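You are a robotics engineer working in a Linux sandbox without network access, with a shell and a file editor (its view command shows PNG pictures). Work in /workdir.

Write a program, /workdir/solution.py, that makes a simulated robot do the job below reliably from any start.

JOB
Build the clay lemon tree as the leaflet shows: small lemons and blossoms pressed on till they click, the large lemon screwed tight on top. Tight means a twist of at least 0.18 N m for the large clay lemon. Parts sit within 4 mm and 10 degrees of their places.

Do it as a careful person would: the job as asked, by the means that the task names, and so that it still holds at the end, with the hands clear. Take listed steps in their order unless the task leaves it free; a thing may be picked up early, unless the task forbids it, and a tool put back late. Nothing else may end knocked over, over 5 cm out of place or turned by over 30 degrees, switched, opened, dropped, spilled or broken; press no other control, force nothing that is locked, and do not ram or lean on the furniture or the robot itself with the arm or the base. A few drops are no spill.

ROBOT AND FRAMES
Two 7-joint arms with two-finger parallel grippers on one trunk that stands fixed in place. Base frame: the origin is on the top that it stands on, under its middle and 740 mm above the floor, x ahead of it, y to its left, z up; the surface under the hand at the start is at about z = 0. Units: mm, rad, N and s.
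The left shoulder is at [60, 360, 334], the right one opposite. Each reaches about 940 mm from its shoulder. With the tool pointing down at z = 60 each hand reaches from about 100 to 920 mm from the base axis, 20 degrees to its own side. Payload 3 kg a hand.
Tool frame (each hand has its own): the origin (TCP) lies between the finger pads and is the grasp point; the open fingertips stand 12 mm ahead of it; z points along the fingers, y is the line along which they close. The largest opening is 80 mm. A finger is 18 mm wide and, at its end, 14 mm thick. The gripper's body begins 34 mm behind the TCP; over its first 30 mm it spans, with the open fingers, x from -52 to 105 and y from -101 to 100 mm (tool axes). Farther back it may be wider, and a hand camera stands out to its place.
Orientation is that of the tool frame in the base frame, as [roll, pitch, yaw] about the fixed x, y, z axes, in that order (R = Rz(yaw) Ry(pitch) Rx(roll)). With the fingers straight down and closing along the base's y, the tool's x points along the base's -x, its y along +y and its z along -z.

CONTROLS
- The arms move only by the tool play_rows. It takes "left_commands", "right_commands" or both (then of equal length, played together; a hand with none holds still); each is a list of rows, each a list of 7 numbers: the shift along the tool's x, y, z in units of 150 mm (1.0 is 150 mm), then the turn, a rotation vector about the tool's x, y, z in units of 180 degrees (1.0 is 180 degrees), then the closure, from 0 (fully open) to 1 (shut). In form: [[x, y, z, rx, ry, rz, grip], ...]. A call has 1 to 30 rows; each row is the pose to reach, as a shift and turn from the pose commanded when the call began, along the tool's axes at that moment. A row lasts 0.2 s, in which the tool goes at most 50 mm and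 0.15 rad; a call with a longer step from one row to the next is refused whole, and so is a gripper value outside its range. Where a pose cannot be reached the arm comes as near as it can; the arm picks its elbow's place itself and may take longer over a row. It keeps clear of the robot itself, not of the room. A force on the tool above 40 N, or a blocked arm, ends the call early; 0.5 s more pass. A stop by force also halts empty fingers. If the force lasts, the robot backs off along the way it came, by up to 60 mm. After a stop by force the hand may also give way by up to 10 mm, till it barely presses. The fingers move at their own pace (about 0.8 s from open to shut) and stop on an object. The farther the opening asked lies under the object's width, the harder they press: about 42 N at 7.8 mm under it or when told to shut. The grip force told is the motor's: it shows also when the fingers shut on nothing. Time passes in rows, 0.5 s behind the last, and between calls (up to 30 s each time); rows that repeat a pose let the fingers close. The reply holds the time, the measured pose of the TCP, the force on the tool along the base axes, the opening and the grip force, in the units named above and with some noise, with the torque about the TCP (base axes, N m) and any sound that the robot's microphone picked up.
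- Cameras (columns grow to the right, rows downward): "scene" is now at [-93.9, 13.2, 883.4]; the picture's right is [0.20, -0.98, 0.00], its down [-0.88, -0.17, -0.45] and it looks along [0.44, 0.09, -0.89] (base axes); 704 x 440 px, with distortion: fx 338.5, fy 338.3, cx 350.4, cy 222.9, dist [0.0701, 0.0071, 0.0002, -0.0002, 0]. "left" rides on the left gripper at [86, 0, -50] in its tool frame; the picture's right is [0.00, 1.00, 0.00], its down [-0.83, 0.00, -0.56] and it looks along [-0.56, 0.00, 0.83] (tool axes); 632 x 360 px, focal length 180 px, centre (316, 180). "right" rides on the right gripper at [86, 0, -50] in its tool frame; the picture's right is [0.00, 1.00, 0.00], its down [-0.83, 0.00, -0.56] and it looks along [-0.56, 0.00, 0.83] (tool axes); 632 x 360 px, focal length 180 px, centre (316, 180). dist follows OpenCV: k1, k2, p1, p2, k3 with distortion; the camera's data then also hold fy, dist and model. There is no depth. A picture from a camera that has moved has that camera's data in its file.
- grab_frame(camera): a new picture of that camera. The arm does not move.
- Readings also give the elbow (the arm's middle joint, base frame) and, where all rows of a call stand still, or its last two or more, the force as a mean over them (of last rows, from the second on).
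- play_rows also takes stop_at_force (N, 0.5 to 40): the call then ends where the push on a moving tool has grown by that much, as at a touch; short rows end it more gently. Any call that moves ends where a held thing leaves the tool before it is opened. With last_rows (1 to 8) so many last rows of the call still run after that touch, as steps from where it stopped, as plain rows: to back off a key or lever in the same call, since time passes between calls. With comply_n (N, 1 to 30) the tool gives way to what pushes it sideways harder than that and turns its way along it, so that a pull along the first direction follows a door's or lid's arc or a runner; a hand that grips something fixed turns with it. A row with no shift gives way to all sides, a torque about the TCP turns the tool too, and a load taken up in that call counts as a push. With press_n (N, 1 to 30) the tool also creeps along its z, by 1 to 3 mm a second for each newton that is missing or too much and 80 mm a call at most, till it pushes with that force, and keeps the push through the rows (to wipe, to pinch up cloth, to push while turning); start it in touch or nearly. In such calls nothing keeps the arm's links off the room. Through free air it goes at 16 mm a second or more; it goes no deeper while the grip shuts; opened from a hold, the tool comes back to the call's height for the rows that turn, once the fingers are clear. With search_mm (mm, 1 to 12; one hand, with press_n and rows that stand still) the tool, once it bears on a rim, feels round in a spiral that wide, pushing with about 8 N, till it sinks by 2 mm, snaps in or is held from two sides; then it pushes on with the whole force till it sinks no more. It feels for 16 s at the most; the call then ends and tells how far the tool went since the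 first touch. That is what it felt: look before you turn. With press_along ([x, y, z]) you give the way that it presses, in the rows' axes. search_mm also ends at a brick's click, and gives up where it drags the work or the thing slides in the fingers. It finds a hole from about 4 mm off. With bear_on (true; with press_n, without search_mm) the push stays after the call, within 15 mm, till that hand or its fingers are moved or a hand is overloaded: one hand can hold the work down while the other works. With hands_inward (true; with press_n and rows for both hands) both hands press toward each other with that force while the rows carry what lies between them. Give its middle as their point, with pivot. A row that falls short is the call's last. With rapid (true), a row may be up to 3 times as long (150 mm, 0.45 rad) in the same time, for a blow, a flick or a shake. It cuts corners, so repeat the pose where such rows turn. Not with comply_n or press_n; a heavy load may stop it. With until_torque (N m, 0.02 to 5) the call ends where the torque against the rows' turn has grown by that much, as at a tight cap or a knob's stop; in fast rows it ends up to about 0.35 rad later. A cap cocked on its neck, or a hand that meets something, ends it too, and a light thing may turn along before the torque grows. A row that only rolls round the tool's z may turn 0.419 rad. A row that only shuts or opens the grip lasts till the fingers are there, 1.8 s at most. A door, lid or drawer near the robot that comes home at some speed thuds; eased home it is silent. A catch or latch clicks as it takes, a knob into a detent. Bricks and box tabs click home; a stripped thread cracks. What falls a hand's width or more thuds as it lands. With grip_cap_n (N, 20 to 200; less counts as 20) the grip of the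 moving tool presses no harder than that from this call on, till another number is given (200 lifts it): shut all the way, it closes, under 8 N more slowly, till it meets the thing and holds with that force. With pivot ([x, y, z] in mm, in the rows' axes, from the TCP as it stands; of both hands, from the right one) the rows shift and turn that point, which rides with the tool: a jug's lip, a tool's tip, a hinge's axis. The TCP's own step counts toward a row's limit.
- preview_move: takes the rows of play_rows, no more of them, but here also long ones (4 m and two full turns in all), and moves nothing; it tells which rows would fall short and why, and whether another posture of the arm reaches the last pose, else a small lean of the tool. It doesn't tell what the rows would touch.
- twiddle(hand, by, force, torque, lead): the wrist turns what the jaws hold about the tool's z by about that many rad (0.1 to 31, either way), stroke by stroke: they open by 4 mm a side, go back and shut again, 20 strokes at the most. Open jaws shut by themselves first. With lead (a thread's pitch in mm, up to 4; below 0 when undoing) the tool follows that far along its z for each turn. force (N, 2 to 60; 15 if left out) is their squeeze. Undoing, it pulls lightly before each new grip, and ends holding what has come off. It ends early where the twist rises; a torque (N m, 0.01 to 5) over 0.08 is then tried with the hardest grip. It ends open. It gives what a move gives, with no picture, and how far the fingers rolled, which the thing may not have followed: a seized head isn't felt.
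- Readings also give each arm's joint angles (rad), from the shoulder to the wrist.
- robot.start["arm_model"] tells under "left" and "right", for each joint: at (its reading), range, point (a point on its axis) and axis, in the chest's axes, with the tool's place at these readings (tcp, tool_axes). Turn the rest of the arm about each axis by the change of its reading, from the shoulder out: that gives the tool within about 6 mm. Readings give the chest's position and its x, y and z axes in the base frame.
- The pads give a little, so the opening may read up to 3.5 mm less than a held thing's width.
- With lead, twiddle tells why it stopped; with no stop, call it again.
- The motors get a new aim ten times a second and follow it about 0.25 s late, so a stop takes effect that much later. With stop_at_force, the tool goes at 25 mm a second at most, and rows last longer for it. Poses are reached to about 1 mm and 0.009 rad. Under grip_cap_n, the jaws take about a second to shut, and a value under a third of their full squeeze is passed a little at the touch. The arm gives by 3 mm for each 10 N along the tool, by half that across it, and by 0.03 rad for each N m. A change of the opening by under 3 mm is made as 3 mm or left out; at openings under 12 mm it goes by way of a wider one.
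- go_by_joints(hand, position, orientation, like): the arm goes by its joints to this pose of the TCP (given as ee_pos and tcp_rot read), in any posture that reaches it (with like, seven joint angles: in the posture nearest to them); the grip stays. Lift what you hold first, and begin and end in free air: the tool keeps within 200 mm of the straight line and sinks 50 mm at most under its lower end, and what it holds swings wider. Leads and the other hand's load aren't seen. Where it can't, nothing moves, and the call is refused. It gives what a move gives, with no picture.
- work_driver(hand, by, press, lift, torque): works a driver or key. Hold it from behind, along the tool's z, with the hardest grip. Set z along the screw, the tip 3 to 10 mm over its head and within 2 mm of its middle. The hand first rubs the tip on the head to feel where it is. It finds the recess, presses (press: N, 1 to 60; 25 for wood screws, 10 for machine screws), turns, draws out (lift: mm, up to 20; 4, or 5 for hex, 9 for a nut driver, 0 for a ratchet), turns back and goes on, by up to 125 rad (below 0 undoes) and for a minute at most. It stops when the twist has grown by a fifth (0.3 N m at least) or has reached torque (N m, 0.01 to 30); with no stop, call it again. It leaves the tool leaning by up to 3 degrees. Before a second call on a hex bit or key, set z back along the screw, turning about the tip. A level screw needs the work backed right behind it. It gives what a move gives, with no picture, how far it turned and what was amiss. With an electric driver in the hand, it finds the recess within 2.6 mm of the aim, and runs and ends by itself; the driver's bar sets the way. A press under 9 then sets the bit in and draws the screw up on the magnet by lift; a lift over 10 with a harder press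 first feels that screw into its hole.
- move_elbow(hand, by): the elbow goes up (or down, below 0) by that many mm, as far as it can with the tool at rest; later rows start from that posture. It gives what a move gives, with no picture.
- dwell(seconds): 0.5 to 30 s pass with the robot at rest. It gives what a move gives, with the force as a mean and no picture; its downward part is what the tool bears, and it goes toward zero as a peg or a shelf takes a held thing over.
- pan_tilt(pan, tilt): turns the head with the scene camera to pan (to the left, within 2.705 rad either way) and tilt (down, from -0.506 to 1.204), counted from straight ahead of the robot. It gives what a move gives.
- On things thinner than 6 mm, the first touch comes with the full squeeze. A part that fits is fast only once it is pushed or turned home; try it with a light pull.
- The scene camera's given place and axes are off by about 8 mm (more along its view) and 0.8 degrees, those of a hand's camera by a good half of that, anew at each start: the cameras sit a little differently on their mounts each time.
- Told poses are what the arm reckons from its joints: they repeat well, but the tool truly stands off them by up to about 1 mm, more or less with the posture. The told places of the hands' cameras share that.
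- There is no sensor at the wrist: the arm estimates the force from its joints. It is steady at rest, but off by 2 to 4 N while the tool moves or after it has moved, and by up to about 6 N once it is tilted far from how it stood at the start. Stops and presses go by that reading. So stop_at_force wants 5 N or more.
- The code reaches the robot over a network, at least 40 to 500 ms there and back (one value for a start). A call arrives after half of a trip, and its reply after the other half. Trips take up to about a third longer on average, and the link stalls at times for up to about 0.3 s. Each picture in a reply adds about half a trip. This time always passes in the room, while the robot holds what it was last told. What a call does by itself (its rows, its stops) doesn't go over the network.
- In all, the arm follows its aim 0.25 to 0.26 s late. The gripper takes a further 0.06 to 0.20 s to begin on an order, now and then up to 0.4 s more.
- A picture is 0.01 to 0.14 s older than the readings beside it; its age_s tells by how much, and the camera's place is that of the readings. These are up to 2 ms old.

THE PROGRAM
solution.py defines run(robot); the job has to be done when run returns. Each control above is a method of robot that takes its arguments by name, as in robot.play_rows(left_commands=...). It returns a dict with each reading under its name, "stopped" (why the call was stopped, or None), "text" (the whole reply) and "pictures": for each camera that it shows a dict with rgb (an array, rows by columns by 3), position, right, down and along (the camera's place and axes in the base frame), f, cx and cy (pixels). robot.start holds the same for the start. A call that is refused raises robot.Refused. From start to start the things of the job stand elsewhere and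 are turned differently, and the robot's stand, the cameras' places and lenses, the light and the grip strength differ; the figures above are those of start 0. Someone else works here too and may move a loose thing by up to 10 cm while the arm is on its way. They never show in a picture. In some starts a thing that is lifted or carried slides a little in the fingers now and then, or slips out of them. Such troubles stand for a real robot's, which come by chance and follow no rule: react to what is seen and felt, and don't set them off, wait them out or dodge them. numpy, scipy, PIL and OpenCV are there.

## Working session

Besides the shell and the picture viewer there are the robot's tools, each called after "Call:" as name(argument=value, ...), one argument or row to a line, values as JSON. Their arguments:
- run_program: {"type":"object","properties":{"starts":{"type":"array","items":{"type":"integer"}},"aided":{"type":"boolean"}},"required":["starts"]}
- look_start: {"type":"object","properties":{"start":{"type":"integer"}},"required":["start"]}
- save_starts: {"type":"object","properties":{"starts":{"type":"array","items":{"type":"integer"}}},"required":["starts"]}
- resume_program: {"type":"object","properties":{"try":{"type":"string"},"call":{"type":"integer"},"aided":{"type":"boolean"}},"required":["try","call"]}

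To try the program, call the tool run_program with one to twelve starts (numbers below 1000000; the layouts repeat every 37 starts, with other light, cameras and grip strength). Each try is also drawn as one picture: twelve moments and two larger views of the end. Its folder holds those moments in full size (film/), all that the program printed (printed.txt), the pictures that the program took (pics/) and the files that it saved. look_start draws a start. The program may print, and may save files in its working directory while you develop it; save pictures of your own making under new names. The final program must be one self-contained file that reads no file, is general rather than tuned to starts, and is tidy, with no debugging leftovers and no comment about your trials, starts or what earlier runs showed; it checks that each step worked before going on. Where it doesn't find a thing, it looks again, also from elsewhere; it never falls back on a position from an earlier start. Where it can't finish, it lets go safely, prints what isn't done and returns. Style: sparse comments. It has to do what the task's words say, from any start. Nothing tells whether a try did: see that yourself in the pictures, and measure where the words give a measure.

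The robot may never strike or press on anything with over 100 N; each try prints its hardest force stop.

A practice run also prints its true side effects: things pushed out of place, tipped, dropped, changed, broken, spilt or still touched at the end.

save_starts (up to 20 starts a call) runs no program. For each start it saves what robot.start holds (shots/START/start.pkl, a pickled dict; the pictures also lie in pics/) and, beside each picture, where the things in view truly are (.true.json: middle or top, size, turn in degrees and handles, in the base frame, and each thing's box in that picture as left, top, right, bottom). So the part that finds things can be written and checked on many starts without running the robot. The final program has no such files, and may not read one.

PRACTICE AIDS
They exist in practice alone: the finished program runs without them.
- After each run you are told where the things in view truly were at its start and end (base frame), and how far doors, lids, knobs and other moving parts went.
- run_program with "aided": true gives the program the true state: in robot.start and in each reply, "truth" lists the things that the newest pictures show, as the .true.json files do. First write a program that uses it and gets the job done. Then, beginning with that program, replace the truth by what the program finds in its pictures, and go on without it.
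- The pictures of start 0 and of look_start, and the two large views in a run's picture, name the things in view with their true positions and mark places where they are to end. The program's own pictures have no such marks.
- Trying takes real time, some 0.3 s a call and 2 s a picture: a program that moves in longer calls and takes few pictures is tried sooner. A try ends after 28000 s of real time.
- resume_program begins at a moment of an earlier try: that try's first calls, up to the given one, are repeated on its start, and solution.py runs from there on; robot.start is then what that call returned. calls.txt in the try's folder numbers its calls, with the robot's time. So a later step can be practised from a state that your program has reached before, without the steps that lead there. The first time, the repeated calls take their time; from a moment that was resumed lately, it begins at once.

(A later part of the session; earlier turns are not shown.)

```bash
cd /workdir; cat src/d_arm.py dev/trace.py
```

```text
# ---------------------------------------------------------------- an arm

OPEN = 80.0
REST = np.array([0, -0.7, 0, 1.85, 0, 1.95, -0.4])


def shortest_path(lengths, free, tries):
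    """The shortest path from node 0 to node 1; its edges are checked only when they are needed."""
    checked = set()
    for _ in range(tries):
        before, path = dijkstra(lengths, indices=0, return_predecessors=True)[1], [1]
        while path[0] > 0:
            path.insert(0, before[path[0]])
        if path[0] < 0:
            break
        for a, b in zip(path, path[1:]):
            if (a, b) not in checked and not free(a, b):
                lengths[a, b] = lengths[b, a] = 0
                break
            checked.add((a, b))
        else:
            return path


class Arm:
    def __init__(self, rig, name):
        self.rig, self.name = rig, name
        start = rig.robot.start
        self.chain = Chain(start['arm_model'][name], Pose(start['chest position'], np.array(start['chest axes']).T))
        self.shoulder = self.chain.points[0]
        self.side = np.sign(self.shoulder[1])
        self.closure = 1 - min(self.gap / OPEN, 1) if self.gap < 78 else 0.0
        self.correction, self.balance = Pose(), np.ones(3)
        self.mount = self.pose.inv() @ View(start['pictures'][name]).told
        self.held, self.width, self.heard = None, 0.0, ''
        self.failed, self.refused = [], []
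        self.column = self.column_balls()
        self.resting = self.body(REST)

    def reading(self, key):
        return self.rig.state[f'{self.name}_{key}']

    @property
    def pose(self):
        return Pose(self.reading('ee_pos'), Rotation.from_euler('xyz', self.reading('tcp_rot')).as_matrix())

    @property
    def q(self):
        return np.array(self.reading('joint angles'))

    @property
    def gap(self):
        return self.reading('finger_gap')

    @property
    def other(self):
        return self.rig.arms[self.rig.arms[0] is self]

    @property
    def load(self):
        return self.held.balls if self.held else NO_BALLS

    @property
    def parked(self):
        return np.abs(self.q - REST).max() < 0.2

    def shuns(self, tool):
        return any(norm(tool.p - t.p) < 15 and norm(turn_of(tool.R @ t.R.T)) < 0.35 for t in self.failed)

    def look(self):
        self.still()
        view = View(self.rig.robot.grab_frame(camera=self.name)['pictures'][self.name])
        view.fingers = hand_screens(self.pose, self.gap)
        view.screens = [ball_corners(ball) for arm in self.rig.arms for ball in arm.links()]
        if self.rig.room.pot:
            view.screens.append(self.rig.room.pot.pose @ POT_BODY)
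        view.adjust(self.correction, self.balance)
        return view

    def aim(self, target, distance, yaw, lean):
        """The tool pose from which the camera sees the target in the middle of its picture."""
        R = tool_axes(yaw, lean)
        return Pose(target - R @ (self.mount.p + self.mount.axis * distance), R)

    # clearances

    def column_balls(self):
        """Balls that cover what the hand must keep off on the robot's own stand."""
        foot = self.shoulder * (X + Y)
        plate = [foot + (x, y, 15) for x in (-35, -85) for y in (-30, 30)]
        return np.vstack([chain_of_balls(foot + Z * 130, self.shoulder, 60, 25), chain_of_balls(foot + Z * 10, foot + Z * 90, 96, 20), balls(plate, 96),
                          chain_of_balls((15, 0, 20), (15, 0, 70), 55, 25), chain_of_balls((-10, 0, 90), (-60, 0, 800), 42, 35),
                          balls((-90, 0, 880), 110)])

    def links(self, q=None):
        points, axes = self.chain.forward(self.q if q is None else q)[2:]
        stand = chain_of_balls(self.shoulder * (X + Y) + Z * 20, self.shoulder, 62, 45)
        return np.vstack([balls(link_points(points, axes, self.side)[0], LINK_RADII), stand])

    def body(self, q):
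        p, R = self.chain.forward(q)[:2]
        hand = [(0, y, -75, 48) for y in (-70, 0, 70)] + [(0, y, -10, 30) for y in (-35, 35)] + [(92, 0, -67, 25)]
        hand += [(0, 0, z, 55) for z in (-130, -190, -250)]
        return np.vstack([self.links(q), self.column, place_balls(Pose(p[0], R[0]), np.array(hand))])

    def link_gaps(self, q, obstacles):
        """Least distance of the arm's links from the room, the obstacles and the robot itself."""
        p, R, points, axes = self.chain.forward(q)
        links = link_points(points, axes, self.side)
        least = np.minimum((self.rig.room.distance(links) - LINK_RADII).min(1), ball_gaps(links, LINK_RADII, obstacles))
        least = np.minimum(least, ball_gaps(links, LINK_RADII, self.other.resting) - 10)
        for posture in self.refused:
            least[np.abs(q - posture)[:, :6].max(1) < min(0.2, np.abs(self.q - posture)[:6].max() - 0.02)] = -np.inf
        return np.minimum(least, ball_gaps(links[:, FOREARM:], LINK_RADII[FOREARM:], self.column) - 5)

    def hand_gaps(self, p, R, gap, obstacles, load=NO_BALLS):
        robot = np.vstack([self.column - (0, 0, 0, 2), self.other.resting + (0, 0, 0, 4)])
        return self.rig.room.hand_gaps(p, R, gap, np.vstack([obstacles, robot]), load)

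    def gaps(self, q, obstacles):
        p, R = self.chain.forward(q)[:2]
        return np.minimum(self.hand_gaps(p, R, self.gap, obstacles, self.load), self.link_gaps(q, obstacles))

    def postures(self, ways, obstacles):
        """For each way, a list of tool poses, the best posture at its first pose and that posture's cost."""
        p, R = np.array([[t.p for t in way] for way in ways]), np.array([[t.R for t in way] for way in ways])
        bearing = -self.side * np.arctan2(*(p[:, 0] - self.shoulder).T[1::-1])
        swivels = [(s, r) for s in (-1.5, -0.7, 0, 0.7, 1.5) for r in (-2.7, -0.8, 1.1)]
        seeds = np.array([[self.q] + [(b + s, -0.3, -s * 0.8, 2.3, 0, 1.1, r) for s, r in swivels] for b in bearing])
        q = np.clip(seeds.reshape(-1, 7), self.chain.low + 0.1, self.chain.high - 0.1)
        cost, first = np.zeros(len(q)), None
        for k in range(p.shape[1]):
            before = q
            q, reached = self.chain.inverse(np.repeat(p[:, k], seeds.shape[1], 0), np.repeat(R[:, k], seeds.shape[1], 0),
                                            q, 12 if k else 40)
            first = first if k else q
            cost[~reached | (k > 0) & (np.abs(q - before).max(1) > 1.0)] = np.inf
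            live = np.isfinite(cost)
            if not live.any():
                break
            room = self.link_gaps(q[live], obstacles)
            strain = 12 * np.maximum(0.4 - self.chain.slack(q[live]), 0) + 0.06 * np.maximum(50 - room, 0)
            strain += 6 * np.maximum(0.3 - np.abs(q[live, 5] - np.pi), 0) + 4 * np.maximum(0.9 - q[live, 3], 0) + 15 * np.maximum(q[live, 3] - 2.72, 0)
            cost[live] = np.where(room < 12, np.inf, np.maximum(cost[live], strain))
        cost += 0.15 * norm((first - self.q) * (1, 1, 1, 1, 1, 1, 0.5)) + 0.3 * np.abs(first[:, 2]) + 0.2 * np.abs(first[:, 4])
        cost, first = cost.reshape(len(ways), -1), first.reshape(len(ways), -1, 7)
        best = cost.argmin(1)
        return first[np.arange(len(ways)), best], cost.min(1)

    # moves

    def rows(self, target, step=45.0):
        now = self.pose
        shift, spin = now.R.T @ (target.p - now.p), turn_of(now.R.T @ target.R)
        count = int(max(1, np.ceil(norm(shift) / step), np.ceil(norm(spin) / 0.14)))
        return [[*(shift * k / count / 150).tolist(), *(spin * k / count / np.pi).tolist(), self.closure] for k in range(1, count + 1)]

    def call(self, control, **arguments):
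        reply = self.rig.call(control, **arguments)
        self.heard += reply['text']
        return reply

    def play(self, rows, **options):
        return self.call('play_rows', **{self.name + '_commands': rows}, **options)

    def still(self, count=1, **options):
        return self.play([[0, 0, 0, 0, 0, 0, self.closure]] * count, **options)

    def line(self, target, step=45.0, within=2.5, **options):
        """Goes straight to the target; tells why it was stopped, if it was."""
        for _ in range(4):
            stopped = self.play(self.rows(target, step)[:30], **options)['stopped']
            if stopped or norm(self.pose.p - target.p) < within:
                return stopped
        if norm(self.pose.p - target.p) > 2.5:
            raise Trouble(f'the {self.name} arm fell short')

    def push(self, direction, force, rows, **options):
        return self.still(rows, press_n=force, press_along=(self.pose.R.T @ direction).tolist(), **options)

    def can_follow(self, target):
        rows = self.rows(target, max(10.0, norm(target.p - self.pose.p) / 29))
        return 'fall short' not in self.rig.robot.preview_move(**{self.name + '_commands': rows[:30]})['text']

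    def set_gap(self, gap, **options):
        self.closure = float(np.clip(1 - gap / OPEN, 0, 1))
        return self.still(**options)

    def route(self, goal, obstacles):
        """Postures from here to the goal, joined by free straight lines of the joints."""
        ends = np.array([self.q, goal])
        end_gaps = self.gaps(ends, obstacles)

        def clear(q):
            near_ends = (end_gaps + 1.8 * room * np.abs(q[:, None] - ends).max(2)).min(1) - 3
            return self.gaps(q, obstacles) > np.minimum(room, near_ends)

        def free(a, b):
            q = np.linspace(graph[a], graph[b], int(np.abs(graph[b] - graph[a]).max() * 440 / room) + 3)
            return clear(q[2::5]).all() and clear(q).all()

        seeds = np.repeat([ends[0], ends.mean(0), goal], 4, 0)
        p, R = self.chain.forward(seeds)[:2]
        lifts = np.tile([35, 80, 140, 220], 3)[:, None]
        inward = unit(((330, self.side * 150, 0) - p) * (X + Y)) * (lifts - 35) * 0.3
        nodes = np.vstack([self.chain.inverse(p + Z * lifts + inward, R, seeds, 12)[0], REST])
        for room, spread, count in ((22, 0, 0), (22, 0.4, 60), (22, 0.8, 200), (14, 0.2, 150), (9, 0.4, 200)):
            random = nodes[self.rig.random.integers(13, size=count)] + self.rig.random.normal(0, spread, (count, 7))
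            nodes = np.vstack([nodes, np.clip(random, self.chain.low + 0.2, self.chain.high - 0.2)])
            graph = np.vstack([ends, nodes[clear(nodes)]])
            path = shortest_path(norm(graph[:, None] - graph) ** (1 + 0.5 * (room < 20)) + 0.4, free, 40 + count)
            if path:
                return list(graph[path[1:]])
        raise NoWay(f'no free way for the {self.name} arm')

    def swing_to(self, q, target=None, splits=2):
        """Goes straight by the joints; a posture that the robot refuses is noted."""
        p, R = self.chain.forward(q)[:2]
        target = target or Pose(p[0], R[0])
        try:
            reply = self.rig.call('go_by_joints', hand=self.name, position=target.p.tolist(), like=q.tolist(),
                                  orientation=Rotation.from_matrix(target.R).as_euler('xyz').tolist())
        except NoWay:
            if splits:
                return self.swing_to((self.q + q) / 2, None, splits - 1) and self.swing_to(q, target, splits - 1)
            if np.abs(q - REST).max() > 0.4:
                self.refused.append(q)
            return False
        if reply['stopped']:
            raise Trouble(f'move stopped: {reply["stopped"]}')
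        return True

    def go_round(self, q, target=None):
        way = self.route(q, self.rig.obstacles())
        return all(self.swing_to(via) for via in way[:-1]) and self.swing_to(q, target)

    def travel(self, target, q=None, then=None):
        """Parks the other arm and goes to the target by a free way, in a posture from which it can go on."""
        self.other.park()
        for attempt in range(3):
            if q is None or attempt:
                (q,), (cost,) = self.postures([[target, then or target]], self.rig.obstacles())
                if not np.isfinite(cost):
                    break
            if self.go_round(q, target):
                return
        raise NoWay(f'the {self.name} arm cannot reach {target.p.round()}')

    def park(self):
        if not self.parked and not any(self.go_round(REST) for _ in range(4)):
            raise NoWay(f'the {self.name} arm cannot be parked')

    def approach(self, option):
        """Goes to the option's approach pose, if it can go on from there; a failed option is not chosen again."""
        self.failed.append(option.tool)
        with contextlib.suppress(NoWay):
            self.travel(option.above, option.q, option.tool)
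            if not option.way.any() or self.can_follow(option.tool):
                self.failed.pop()
                return True
        return False

# ==== dev tracing ====
import pickle,time,re,traceback,os
_L=open('log.txt','w'); _T0=time.time(); _V=[]; _S={'depth':0,'call':0}
def _log(*a): _L.write('%4d '%_S['call']+' '*_S['depth']+' '.join(str(x) for x in a)+'\n'); _L.flush()
def _v(x,n=1): return '('+' '.join(f'{float(k):.{n}f}' for k in np.ravel(x))+')'
def _d(x):
    if isinstance(x,Part): return f'{x.shape.name}{_v(x.pose.p)} t{np.degrees(x.tilt):.0f} h{np.degrees(np.arctan2(*x.pose.axis[1::-1])):.0f} y{np.degrees(x.pose.yaw):.1f} s{x.score:.2f}'
    if isinstance(x,Shape): return x.name
    if isinstance(x,Arm): return x.name
    if isinstance(x,Option): return 'NOTHING' if x is NOTHING else f'opt[{x.arm and x.arm.name} c{x.cost:.1f} {_v(x.tool.p,0)} z{_v(x.tool.axis,2)} x{_v(x.tool.R[:,0],1)} g{x.gap:.0f}'+(f' lean{np.degrees(np.arctan2((x.tool.R.T@x.part.pose.axis)[0],-(x.tool.R.T@x.part.pose.axis)[2])):.0f}' if x.part else '')+']'
    if isinstance(x,(bool,int,str)): return str(x)
    return ''
def _err(p,R=np.eye(3)):
    c=p.pose@(Z*(10 if p.shape.pegs else p.shape.height/2)); tr=_S.get('truth') or []
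    tr=tr['things'] if isinstance(tr,dict) else tr
    m=[t for t in tr if 'centre' in t and norm(c-t['centre'])<20 and t['name'].split()[-1] in p.shape.name]
    if not m: return ''
    t=min(m,key=lambda t:norm(c-t['centre'])); e=R.T@(t['centre']-c); tl=np.degrees(p.tilt); tt=t.get('tilt',0)
    if 'trunk' in p.shape.name: tl,tt=min(tl,180-tl),min(tt,180-tt)
    return f"err{_v(e)} dtilt {tt-tl:.0f}"+(' BAD' if norm(e)>2.5 or abs(tt-tl)>7 else '')
def _wrap(owner,name,result=False):
    f=getattr(owner,name) if owner else globals()[name]
    def g(*a,**k):
        _log('>',name,*[_d(x) for x in a[1 if owner else 0:] if _d(x)]); _S['depth']+=1; t=time.time()
        try: r=f(*a,**k)
        except Exception as e: _S['depth']-=1; _log('!',name,repr(e)[:300]); raise
        _S['depth']-=1
        if result: _log('<',name,_d(r),f'{time.time()-t:.1f}s')
        return r
    if owner: setattr(owner,name,g)
    else: globals()[name]=g
for _n in 'add pick put_down clear_around_pot press_on slide_on confirm tighten free_hands push_home line_up'.split(): _wrap(Builder,_n)
_cfm=Builder.confirm
def _cfm2(self,arm): _S['z']=self.tree[-1].pose.p[2]; return _cfm(self,arm)
Builder.confirm=_cfm2

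_ap=Arm.approach
def _ap2(self,o):
    r=_ap(self,o)
    if o.way.any() or not r: _log('approach',_d(o),'' if r else 'FAILED')
    return r
Arm.approach=_ap2
_add=Builder.add
def _add2(self,shape,count):
    ck=dict(call=_S['call'],count=count,corner=self.room.corner,arms=[(a.correction.p,a.correction.R,a.balance) for a in self.arms],
        parts=[(k,p.shape.name,p.pose.p,p.pose.R,p.score,(self.tree.index(p.seat[0]),p.seat[1]) if p.seat[0] else None) for k,ps in(('loose',self.loose),('tree',self.tree),('pot',[self.room.pot]),('board',self.room.boards)) for p in ps],t=self.state['t'])
    if not os.path.exists(f'ck{count}.pkl'): pickle.dump(ck,open(f'ck{count}.pkl','wb'))
    return _add(self,shape,count)
Builder.add=_add2
_c0=Rig.call
def _call(self,name,**kw):
    try: r=_c0(self,name,**kw)
    except NoWay as e: _log('REFUSED',name,str(e)[9:40],*([kw['hand'],_v(self.state[kw['hand']+'_joint angles'],2),_v(kw['like'],2)] if 'like' in kw else [])); raise
    finally: _S['call']+=1
    h=kw.get('hand') or ('left' if 'left_commands' in kw else 'right')
    if 'like' in kw and np.abs(np.array(r[h+'_joint angles'])-kw['like']).max()>0.2: _log('POSTURE',h,_v(kw['like'],2),_v(r[h+'_joint angles'],2))
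    extra=[l for l in r['text'].split('\n') if not l.startswith(('left_','right_','chest','head','t:','hardest','stops')) and 'allow a turn' not in l]
    opts={k:v for k,v in kw.items() if 'commands' not in k and k not in('like','orientation','position','hand','press_along')}
    if extra or opts or os.environ.get('ALL'): _log('.',name,h[0],opts or '',_v(r[h+'_ee_pos']),'F',_v(r[h+'_ft_force'],0),'gap',r[h+'_finger_gap'],*[e.replace('the force on the tool changed by as much as was asked','touch').split('; the commanded')[0] for e in extra])
    if extra and any(w in ' '.join(extra) for w in('thud','crack','left the','blocked','above 40')): _NOTE.append(' '.join(extra)[:100])
    return r
_NOTE=[]
Rig.call=_call
_look=Arm.look
def _look2(self):
    v=_look(self); _S['call']+=1; tr=_S.get('truth') or []
    if self.held and tr: _log('truth held',_err(held_part(self),self.pose.R))
    v.n=len(_V); _V.append(1); os.makedirs('v',exist_ok=True)
    cv2.imwrite(f'v/{v.n:03d}.png',v.rgb[...,::-1])
    pickle.dump(dict(told=(v.told.p,v.told.R),f=v.f,centre=v.centre,fingers=v.fingers,screens=np.float32(v.screens[-1:]),qs=[a.q for a in self.rig.arms],hand=self.name,tool=(self.pose.p,self.pose.R),gap=self.gap,corr=(self.correction.p,self.correction.R),bal=self.balance,
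        parts=[(k,p.shape.name,p.pose.p,p.pose.R) for k,ps in(('loose',self.rig.loose),('tree',self.rig.tree),('pot',[self.rig.room.pot]),('board',self.rig.room.boards),('held',[held_part(self)] if self.held else [])) for p in ps],corner=self.rig.room.corner,truth=tr),open(f'v/{v.n:03d}.pkl','wb'))
    _S['look']=v.n; return v
Arm.look=_look2
_cf=Arm.can_follow
def _cf2(self,t): _S['call']+=1; return _cf(self,t)
Arm.can_follow=_cf2
_fit=fit
def fit(part,views,*a,**k):
    r=_fit(part,views,*a,**k); who=traceback.extract_stack(limit=2)[0].name
    if who=='<genexpr>' and part.shape.pegs and r.score>.1 or who in('pick','check_hold','check_tree','locate_pot') or who in('confirm','<listcomp>') and (part.pose.p[2]<_S['z']+1 or r.score>.25):
        v=views[-1].pose; _log('fit',who,'v%d'%_S.get('look',-1),_d(r),'d',_v(r.centre-part.centre),'ray %.1f'%((r.centre-part.centre)@unit(r.centre-v.p)),'rot',_v(np.degrees(turn_of(r.pose.R@part.pose.R.T))))
    return r
_insp=Rig.inspect
def _insp2(self,p):
    _log('> inspect',_d(p)); _insp(self,p); _log('< inspect v%d'%_S['look'],_d(p),_err(p))
Rig.inspect=_insp2
_sv=Rig.survey
def _sv2(self,*a):
    _log('> survey'); _sv(self,*a); _log('< survey v%d'%_S['look'],_v(self.room.corner),_d(self.room.pot),[_v(a.correction.p) for a in self.arms])
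    for p in self.loose+self.room.boards: _log('   ',_d(p))
Rig.survey=_sv2
_run=run
class _R:
    def __init__(s,r): s.r=r
    def __getattr__(s,n): return getattr(s.r,n)
    def grab_frame(s,**k): r=s.r.grab_frame(**k); _S['truth']=r.get('truth'); return r
def run(robot):
    robot=_R(robot)
    try: _run(robot)
    except Exception: _log(traceback.format_exc()); print(traceback.format_exc()[-700:])
    print('real',round(time.time()-_T0),'cpu',round(time.process_time()),'calls',_S['call'],'looks',len(_V),_NOTE[:4])
```

```bash
cd /workdir; cat src/e_calib.py src/f_shapes.py src/g_fit.py
```

```text
# ---------------------------------------------------------------- hand cameras

def hand_screens(tool, gap):
    """Corners of the parts of a hand that stand in its own camera's picture."""
    middles, halves, rounding = hand_boxes(gap)
    fingers = [middles[i] + CORNERS * (halves[i] + rounding[i] + 0.4) for i in range(-6, 0)]
    return [tool @ corners for corners in fingers + [brick((0, -101, -40), (20, 101, -33))]]


def features(view):
    grey = cv2.cvtColor(view.rgb, cv2.COLOR_RGB2GRAY)
    grey = cv2.normalize(cv2.GaussianBlur(grey, (0, 0), 0.5), None, 0, 255, cv2.NORM_MINMAX)
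    sift = cv2.SIFT_create(1500, contrastThreshold=0.015, enable_precise_upscale=True)
    points, looks = sift.detectAndCompute(grey, cv2.erode(np.uint8(view.cover > 0), np.ones((21, 21), np.uint8)))
    if looks is None or len(points) < 2:
        return np.zeros((0, 2)), None
    return np.array([k.pt for k in points]), np.sqrt(looks / looks.sum(1, keepdims=True))


def calibrate(views):
    """How the camera truly sits on its mount, from the same spots seen in several pictures."""
    found = [features(v) for v in views]
    first, second, rays = [], [], []
    for i, j in itertools.combinations([k for k, f in enumerate(found) if f[1] is not None], 2):
        for best, rival in cv2.BFMatcher().knnMatch(found[i][1], found[j][1], k=2):
            if best.distance < 0.8 * rival.distance:
                first.append(i)
                second.append(j)
                rays.append([(*(found[k][0][n] - views[k].centre) / views[k].f, 1) for k, n in ((i, best.queryIdx), (j, best.trainIdx))])
    if len(rays) < 60:
        raise Trouble('too few spots to calibrate the camera')
    first, second, rays = np.array(first), np.array(second), np.array(rays)
    spread = np.concatenate([[0.01] * 3, [5.0] * 3, np.tile([0.0008] * 3 + [0.35] * 3, len(views))])

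    def misses(x):
        shifts = (x * spread).reshape(-1, 6)
        mount, *own = [Pose(s[3:], turn(s[:3])) for s in shifts]
        poses = [v.told @ mount @ o for v, o in zip(views, own)]
        p, R = np.array([c.p for c in poses]), np.array([c.R for c in poses])
        a, b = np.einsum('nij,nj->ni', R[first], rays[:, 0]), np.einsum('nij,nj->ni', R[second], rays[:, 1])
        base = p[second] - p[first]
        slope_a = np.einsum('nij,ni->nj', R[first], np.cross(b, base))[:, :2]
        slope_b = np.einsum('nij,ni->nj', R[second], np.cross(base, a))[:, :2]
        return (a * np.cross(b, base)).sum(1) / np.hypot(norm(slope_a), norm(slope_b)) * views[0].f

    x = np.zeros(len(spread))
    for gate in (10, 6, 3, 1.5, 1, 0.8, 0.8):
        miss = misses(x)
        weight = (np.abs(miss) < 2 * gate) / np.sqrt(1 + (3 * miss / gate) ** 2) / max(gate / 2, 0.6)
        J = np.column_stack([(misses(x + d) - miss) / 0.01 for d in np.eye(len(x)) * 0.01]) * weight[:, None]
        x -= np.linalg.solve(J.T @ J + np.eye(len(x)), J.T @ (miss * weight) + x)
    agreeing = np.abs(misses(x)) < 0.8
    doubt = np.sqrt(np.diag(np.linalg.inv(J.T @ J + np.eye(len(x))))) * spread
    if agreeing.sum() < 50:
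        raise Trouble('the pictures do not agree on the camera')
    shift = (x * spread)[:6]
    return Pose(shift[3:], turn(shift[:3])), doubt[3:6].max()


# ---------------------------------------------------------------- the parts' shapes

def lathe(profile, at=(0, 0, 0), sides=24):
    a = np.arange(sides) * 2 * np.pi / sides
    return np.array([(r * np.cos(t), r * np.sin(t), z) for r, z in profile for t in a]) + at


def oval(radius, half_length, middle, low, high, rings=15):
    z = middle - half_length * np.cos(np.linspace(*np.arccos(np.clip((middle - np.array([low, high])) / half_length, -1, 1)), rings))
    return lathe(zip(radius * np.sqrt(np.maximum(1 - ((z - middle) / half_length) ** 2, 0)), z), sides=32)


def brick(low, high):
    return np.array(list(itertools.product(*zip(low, high))), float)


def spun(points, a):
    return np.asarray(points, float) @ turn(Z * a).T


@dataclass(eq=False)
class Shape:
    """A part in its own frame: the origin is the mouth of its hole, z is its axis."""
    name: str
    pieces: list
    balls: np.ndarray
    waist: float = 0.0
    width: float = 0.0
    height: float = 0.0
    tilts: tuple = (0,)
    pegs: list = field(default_factory=list)

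    def __post_init__(self):
        self.points = np.vstack([points for _, points in self.pieces])
        self.half = np.abs(self.points).max(0)


def lemon_shape(name, width, length, waist, height, nub, hole):
    pieces = [('yellow', oval(width / 2, length / 2, waist, 0, waist + length / 2)),
              ('yellow', lathe([(nub * 1.2, height - nub * 1.6), (nub * 0.85, height - nub * 0.6), (nub * 0.4, height)], sides=12)),
              ('dark', lathe([(hole, 0)], sides=12))]
    cover = np.vstack([balls(Z * waist, width / 2), balls([Z * (waist + k * length / 6) for k in (-1, 1)], width * 0.43),
                       balls(Z * (height - nub), nub)])
    return Shape(name, pieces, cover, waist, width, height, (0, 85))


def trunk_shape(name, height):
    rims = balls(lathe([(8, 3), (8, height - 3)], sides=8), 3.5)
    pieces = [('brown', lathe([(10.7, 0), (10.7, height)]))] + [('dark', lathe([(6.2, z)], sides=16)) for z in (0, height)]
    return Shape(name, pieces, np.vstack([chain_of_balls(Z * 10.5, Z * max(height - 10.5, 10.5), 11, 5), rims]), height / 2, 22, height, (0, 90))


def blossom_shape(socket=7.4, neck=11.9, top=20.9, reach=15.2, lobe=5.3, eye=3.9):
    pieces = [('green', lathe([(socket - 1, 0), (socket, 1.5), (socket, neck)])),
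              ('white', lathe([(socket, neck), (10, top - 1.5), (10, top)])), ('yellow', oval(eye, 3.0, top, top, top + 2.9, 4))]
    petals = [heading((k + 0.5) * 2 * np.pi / 5) * (reach - lobe) for k in range(5)]
    pieces += [('white', np.vstack([lathe([(lobe, top - 1.5), (lobe, top)], at, 12), lathe([(socket / 2, neck)], unit(at) * socket / 2, 6)]))
               for at in petals]
    cover = np.vstack([balls(Z * 7, 7.5), balls(Z * 15, 8), balls(np.add(petals, Z * 18), 5)])
    return Shape('blossom', pieces, cover, top - 1.5, 28, 21, (0, 68, 180))


def branch_shape(name, arms, leaves, leaf, hub=(12.6, 18.0), cup=(8.1, 9.0), twig=(3.3, 6.3)):
    """Arms: colour, bearing, radius, peg radius and peg top. Leaf: root, tip, half width and height."""
    pieces, cover, pegs = [('brown', lathe([(hub[0], 0), hub]))], [balls(lathe([(7, 9)], sides=6), 8)], []
    for colour, bearing, radius, thick, top in arms:
        at = heading(bearing) * radius
        pieces += [('brown', spun(brick((hub[0], -twig[0], 1), (radius - cup[0], twig[0], twig[1])), bearing)),
                   (colour, lathe([(cup[0], 0), cup], at)),
                   (colour, lathe([(thick, cup[1]), (thick, top - 1.5), (thick - 1, top)], at, 12))]
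        cover += [chain_of_balls(unit(at) * 16 + Z * 4, at + Z * 4, 4, 8), balls(at + Z * 4, 8.5), balls(at + Z * (top - 3), 3.5)]
        pegs.append((colour, at + Z * cup[1]))
    root, tip, half, z = leaf
    along = np.linspace(0, 1, 13)
    blade = np.array([(root + (tip - root) * k, side * half * np.sin(np.pi * k ** 0.85) ** 0.85, z) for k in along for side in (-1, 1)])
    for bearing in leaves:
        pieces.append(('green', spun(blade, bearing)))
        cover.append(balls(spun(np.vstack([blade[2:-1], blade[4:-4:2] * (1, 0, 1)]), bearing), 2.5))
    return Shape(name, pieces, np.vstack(cover), hub[1] - 4, 2 * hub[0], hub[1], pegs=pegs)


def pot_shape(rim=53.7, skirt=51.5, soil=45.9, rod=3.9, shoulder=183.5, tip=2.7, top=POT_TOP):
    pieces = [('blue', brick((-rim, -rim, skirt), (rim, rim, top))), ('soil', brick((-soil, -soil, top), (soil, soil, top + 0.2))),
              ('steel', brick((-rod, -rod, top), (rod, rod, shoulder))),
              ('steel', lathe([(tip, shoulder + 3), (tip, ROD_TOP - 1), (tip - 1, ROD_TOP)], sides=12))]
    corners = [np.array([a * (rim - 3), b * (rim - 3), top - 4]) for a, b in ((1, 1), (1, -1), (-1, -1), (-1, 1))]
    cover = [chain_of_balls(corner, end, 5, 8) for i, corner in enumerate(corners) for end in (corners[i - 1], corner * (X + Y))]
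    cover += [chain_of_balls(Z * top, Z * (shoulder - 3), 5.7), chain_of_balls(Z * shoulder, Z * (ROD_TOP - 3), 3.5)]
    return Shape('pot', pieces, np.vstack(cover))


def board_shape(half, pegs, thick):
    """The origin lies on the table; pegs are given from the middle."""
    cover = np.vstack([chain_of_balls((x, y, BOARD_TOP + 2), (x, y, BOARD_TOP + 8), thick) for x, y in pegs])
    return Shape('board', [('wood', brick((-half[0], -half[1], 0), (*half, BOARD_TOP)))], cover)


QUARTERS = np.arange(4) * np.pi / 2
LEMON = lemon_shape('small lemon', 31, 42.2, 19.3, 43.6, 5.2, 4.4)
BIG_LEMON = lemon_shape('large lemon', 42, 56.5, 27.6, 60, 7.4, 3.8)
LONG_TRUNK, SHORT_TRUNK = trunk_shape('long trunk piece', 36), trunk_shape('short trunk piece', 18)
BLOSSOM = blossom_shape()
BIG_BRANCH = branch_shape('large branch', [('white', a, 74, 2.5, 20) for a in QUARTERS] + [('yellow', a + np.pi / 4, 70, 3.5, 20) for a in QUARTERS],
                          (np.arange(8) + 0.5) * np.pi / 4, (24.2, 92.6, 11.8, 2.7))
SMALL_BRANCH = branch_shape('small branch', [('yellow', a, 46, 3.5, 20) for a in QUARTERS], QUARTERS + np.pi / 4, (11.2, 65, 13, 2.9))
POT = pot_shape()
POT_BODY = brick((-48, -48, 0), (48, 48, 50))
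BOARDS = [board_shape((144.5, 120), [(-112.5, y) for y in (87, 29, -29, -87)], 4.0),
          board_shape((144.5, 129), [(x, y) for x in (-116.5, -58.5, -0.5, 57.5) for y in (86, 28, -30, -88) if x < -50 or y > 0], 3.0)]
TRUNKS, FRUIT = (LONG_TRUNK, SHORT_TRUNK), (LEMON, BLOSSOM)
KIT = {BIG_BRANCH: 1, SMALL_BRANCH: 1, BIG_LEMON: 1, LEMON: 8, BLOSSOM: 4, LONG_TRUNK: 2, SHORT_TRUNK: 1}


@dataclass(eq=False)
class Part:
    shape: Shape
    pose: Pose
    score: float = 0.0
    seat: tuple = (None, None)

    @property
    def centre(self):
        return self.pose @ (Z * self.shape.waist)

    @property
    def balls(self):
        return place_balls(self.pose, self.shape.balls)

    @property
    def tilt(self):
        return angle(self.pose.axis, Z)

    @property
    def flipped(self):
        return replace(self, pose=self.pose @ Pose(Z * 2 * self.shape.waist, DOWN))

    @property
    def lies(self):
        return abs(self.pose.axis[2]) < 0.7


# ---------------------------------------------------------------- fitting shapes to outlines

def ramp(x, low, high):
    return np.clip((x - low) / (high - low), 0, 1)


def colour_map(view, colour):
    """How much each pixel looks like the named colour, from 0 to 1."""
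    if colour not in view.maps:
        image = cv2.GaussianBlur(view.rgb.astype(np.float32), (0, 0), 0.6) * view.balance.astype(np.float32)
        r, g, b = np.moveaxis(image, -1, 0)
        warm, tint = (r - g) / (g + 12), (g - b) / (g + 12)
        around = cv2.resize(cv2.medianBlur(cv2.dilate(view.rgb[::4, ::4, 1], np.ones((5, 5))), 9), g.shape[::-1])
        light = g / (around + 5.0)
        view.maps[colour] = np.float32({
            'yellow': lambda: ramp(tint, 0.30, 0.52) * ramp(warm, -0.12, -0.02) * ramp(warm, 0.5, 0.38) * ramp(g, 15, 35),
            'green': lambda: ramp(-warm, 0.04, 0.18) * ramp(tint, -0.04, 0.06),
            'blue': lambda: ramp((b - r) / (b + 12), 0.15, 0.38),
            'brown': lambda: ramp(warm - 0.6 * tint, 0.0, 0.1) * ramp(light, 0.85, 0.6),
            'soil': lambda: ramp((b - r) / (b + 12), 0.3, 0.05),
            'wood': lambda: ramp(tint + warm, 0.1, 0.22) * ramp(tint, 0.5, 0.36) * ramp(light, 0.35, 0.55),
            'white': lambda: ramp(np.abs(tint + 0.03) + np.abs(warm), 0.26, 0.1) * ramp(light, 0.4, 0.95),
            'bright': lambda: ramp(np.abs(tint + 0.03) + np.abs(warm), 0.3, 0.16) * ramp(b / view.balance[2] / (cv2.medianBlur(view.rgb[..., 2], 41) + 3.0), 1.05, 1.2),
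            'steel': lambda: ramp(np.abs(tint) + np.abs(warm), 0.3, 0.12),
            'dark': lambda: ramp(-np.log(light + 0.02), 0, 2.5),
        }[colour]())
    return view.maps[colour]


def sample(image, pixels):
    return cv2.remap(image, np.float32(pixels), None, cv2.INTER_LINEAR, borderMode=cv2.BORDER_REPLICATE)


def outline(shape, pose, view, others=()):
    """Points of the shape, in its own frame, where its outline can be seen, with their normals and colours."""
    drawn = [(colour, local, pose @ local) for colour, local in shape.pieces]
    drawn += [(colour, None, other.pose @ local) for other in others for colour, local in other.shape.pieces]
    colours = np.array([colour for colour, _, _ in drawn] + [''])
    nearness = np.array([-norm(world.mean(0) - view.pose.p) for _, _, world in drawn] + [-np.inf])
    canvas = np.full(view.rgb.shape[:2], -1, np.int16)
    found = []
    for index in np.argsort(nearness[:-1]):
        _, local, world = drawn[index]
        if view.depth(world).min() < 15:
            continue
        pixels = view.project(world)
        hull = cv2.convexHull(np.float32(pixels), returnPoints=False)[:, 0]
        cv2.fillConvexPoly(canvas, np.int32(np.round(np.clip(pixels[hull], -4e3, 4e3) * 8)), int(index), shift=3)
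        if local is not None:
            ring = np.append(hull, hull[0])
            sides = np.diff(pixels[ring], axis=0)
            length = np.concatenate([[0], np.cumsum(norm(sides))])
            at = np.linspace(0, length[-1], int(np.clip(length[-1] / 1.5, 8, 240)), endpoint=False)
            k = np.searchsorted(length, at, 'right') - 1
            part = ((at - length[k]) / (length[k + 1] - length[k]))[:, None]
            found.append((local[ring[k]] * (1 - part) + local[ring[k + 1]] * part, unit(sides[k, ::-1] * (1, -1)), np.full(len(k), index)))
    if not found:
        return np.zeros((0, 3)), np.zeros((0, 2)), colours[:0]
    points, normals, owner = map(np.concatenate, zip(*found))
    pixels = view.project(pose @ points)
    keep = view.sees(pose @ points, pixels)
    points, normals, owner, pixels = points[keep], normals[keep], owner[keep], pixels[keep]
    inner, outer = (np.round(pixels + normals * step).astype(int)[:, ::-1].T for step in (-0.8, 1.8))
    within, beyond = canvas[tuple(inner)], canvas[tuple(outer)]
    keep = ((colours[within] == colours[owner]) | (nearness[within] < nearness[owner])) & (colours[beyond] != colours[owner])
    keep &= nearness[beyond] < nearness[owner] + 6
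    return points[keep], normals[keep], colours[owner[keep]]


def find_edges(view, pixels, normals, colours, reach):
    """How far along its normal each outline point finds an edge of its colour, and how clear that edge is."""
    steps = np.arange(-reach - 2, reach + 2.01, 0.5)
    lines = pixels[:, None] + normals[:, None] * steps[:, None]
    rgb = sample(view.smooth, lines)
    slope = norm(rgb[:, 2:] - rgb[:, :-2]) / (rgb.mean((1, 2))[:, None] + 30)
    like = np.zeros(lines.shape[:2])
    for colour in set(colours):
        like[colours == colour] = sample(colour_map(view, colour), lines[colours == colour])
    inner, outer = like[:, 1:-7], like[:, 7:-1]
    loose = np.isin(colours, ('white', 'steel', 'dark'))[:, None]
    fall = np.where(loose, inner * (1 - 0.6 * outer), inner - outer)
    here = slope[:, 3:-3]
    peak = (here >= slope[:, 2:-4]) & (here >= slope[:, 4:-2])
    strength = peak * np.maximum(fall, 0) * np.sqrt(np.minimum(here / 0.25, 2.5)) * ramp(here, 0.025, 0.07)
    best = np.argmax(strength * np.exp(-0.4 * (steps[4:-4] / reach) ** 2), 1)
    rows = np.arange(len(best))
    a, b, c = (slope[rows, best + k] for k in (2, 3, 4))
    shift = steps[4:-4][best] + 0.25 * np.clip((c - a) / np.maximum(2 * b - a - c, 1e-6), -1, 1)
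    return shift, ramp(strength[rows, best], 0.05, 0.4)


def fit(part, views, shift, tilt, spin=1.0, reach=(5, 3, 1.5), others=()):
    """The part, moved till its outline lies on the edges in the views, with a score from 0 to 1.

    It is expected within about that shift (mm, by axis), tilt (rad, or sideways and up) and spin; edges are sought within the reach (mm).
    Each view may be off by a little, as the arm's own reckoning is.
    """
    shape, pose = part.shape, part.pose
    centre, level = Z * shape.waist, level_frame(pose).R
    scales = np.array([view.f / max(view.depth(part.centre), 30) for view in views])
    offsets = np.zeros((len(views), 2))
    stiffness = np.diag(np.concatenate([np.full(6, 0.02), np.full(offsets.size, 8.0 if len(views) > 1 else 1e6)]))

    def strain(at):
        twist = level.T @ turn_of(at.R @ part.pose.R.T)
        return np.concatenate([(at @ centre - part.centre) / shift, twist[:2] / tilt, twist[2:] / spin])

    def pixels_of(at, points, k):
        return views[k].project(at @ points) + offsets[k] * scales[k]

    def misses(at):
        return np.concatenate([(pixels_of(at, points, k) * normals).sum(1) - edge for k, points, normals, edge, *_ in seen])

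    def nudged(step):
        return pose.turned(step[:3] / 30, pose @ centre).moved(step[3:6])

    for distance in reach:
        seen = []
        for k, view in enumerate(views):
            points, normals, colours = outline(shape, pose, view, others)
            if len(points):
                pixels, width = pixels_of(pose, points, k), np.clip(np.round(distance * scales[k]), 2, 24)
                found, weight = find_edges(view, pixels, normals, colours, width)
                sway = np.zeros((len(points), offsets.size))
                sway[:, 2 * k:2 * k + 2] = normals * scales[k]
                seen.append((k, points, normals, (pixels * normals).sum(1) + found, weight, np.full(len(found), width), sway))
        if not seen:
            return Part(shape, pose)
        weight, width, sway = (np.concatenate([s[k] for s in seen]) for k in (4, 5, 6))
        miss, off = misses(pose), strain(pose)
        trials = [nudged(step) for step in np.eye(6) * 0.05]
        J = np.column_stack([(misses(t) - miss) / 0.05 for t in trials] + [sway])
        K = np.column_stack([(strain(t) - off) / 0.05 for t in trials] + [np.zeros((6, offsets.size))])
        pull = K.T @ off + stiffness @ np.append(np.zeros(6), offsets)
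        step = np.zeros(len(pull))
        for tolerance in (0.8, 0.45, 0.25, 0.25):
            trust = weight / (1 + ((miss + J @ step) / (width * tolerance)) ** 2) ** 2
            step = -np.linalg.solve(J.T * trust @ J + K.T @ K + stiffness, J.T * trust @ miss + pull)
        pose = nudged(step)
        offsets += step[6:].reshape(-1, 2)
    return Part(shape, pose, float(np.sum(weight * np.exp(-0.5 * (misses(pose) / 0.7) ** 2)) / (len(weight) + 10)))
```

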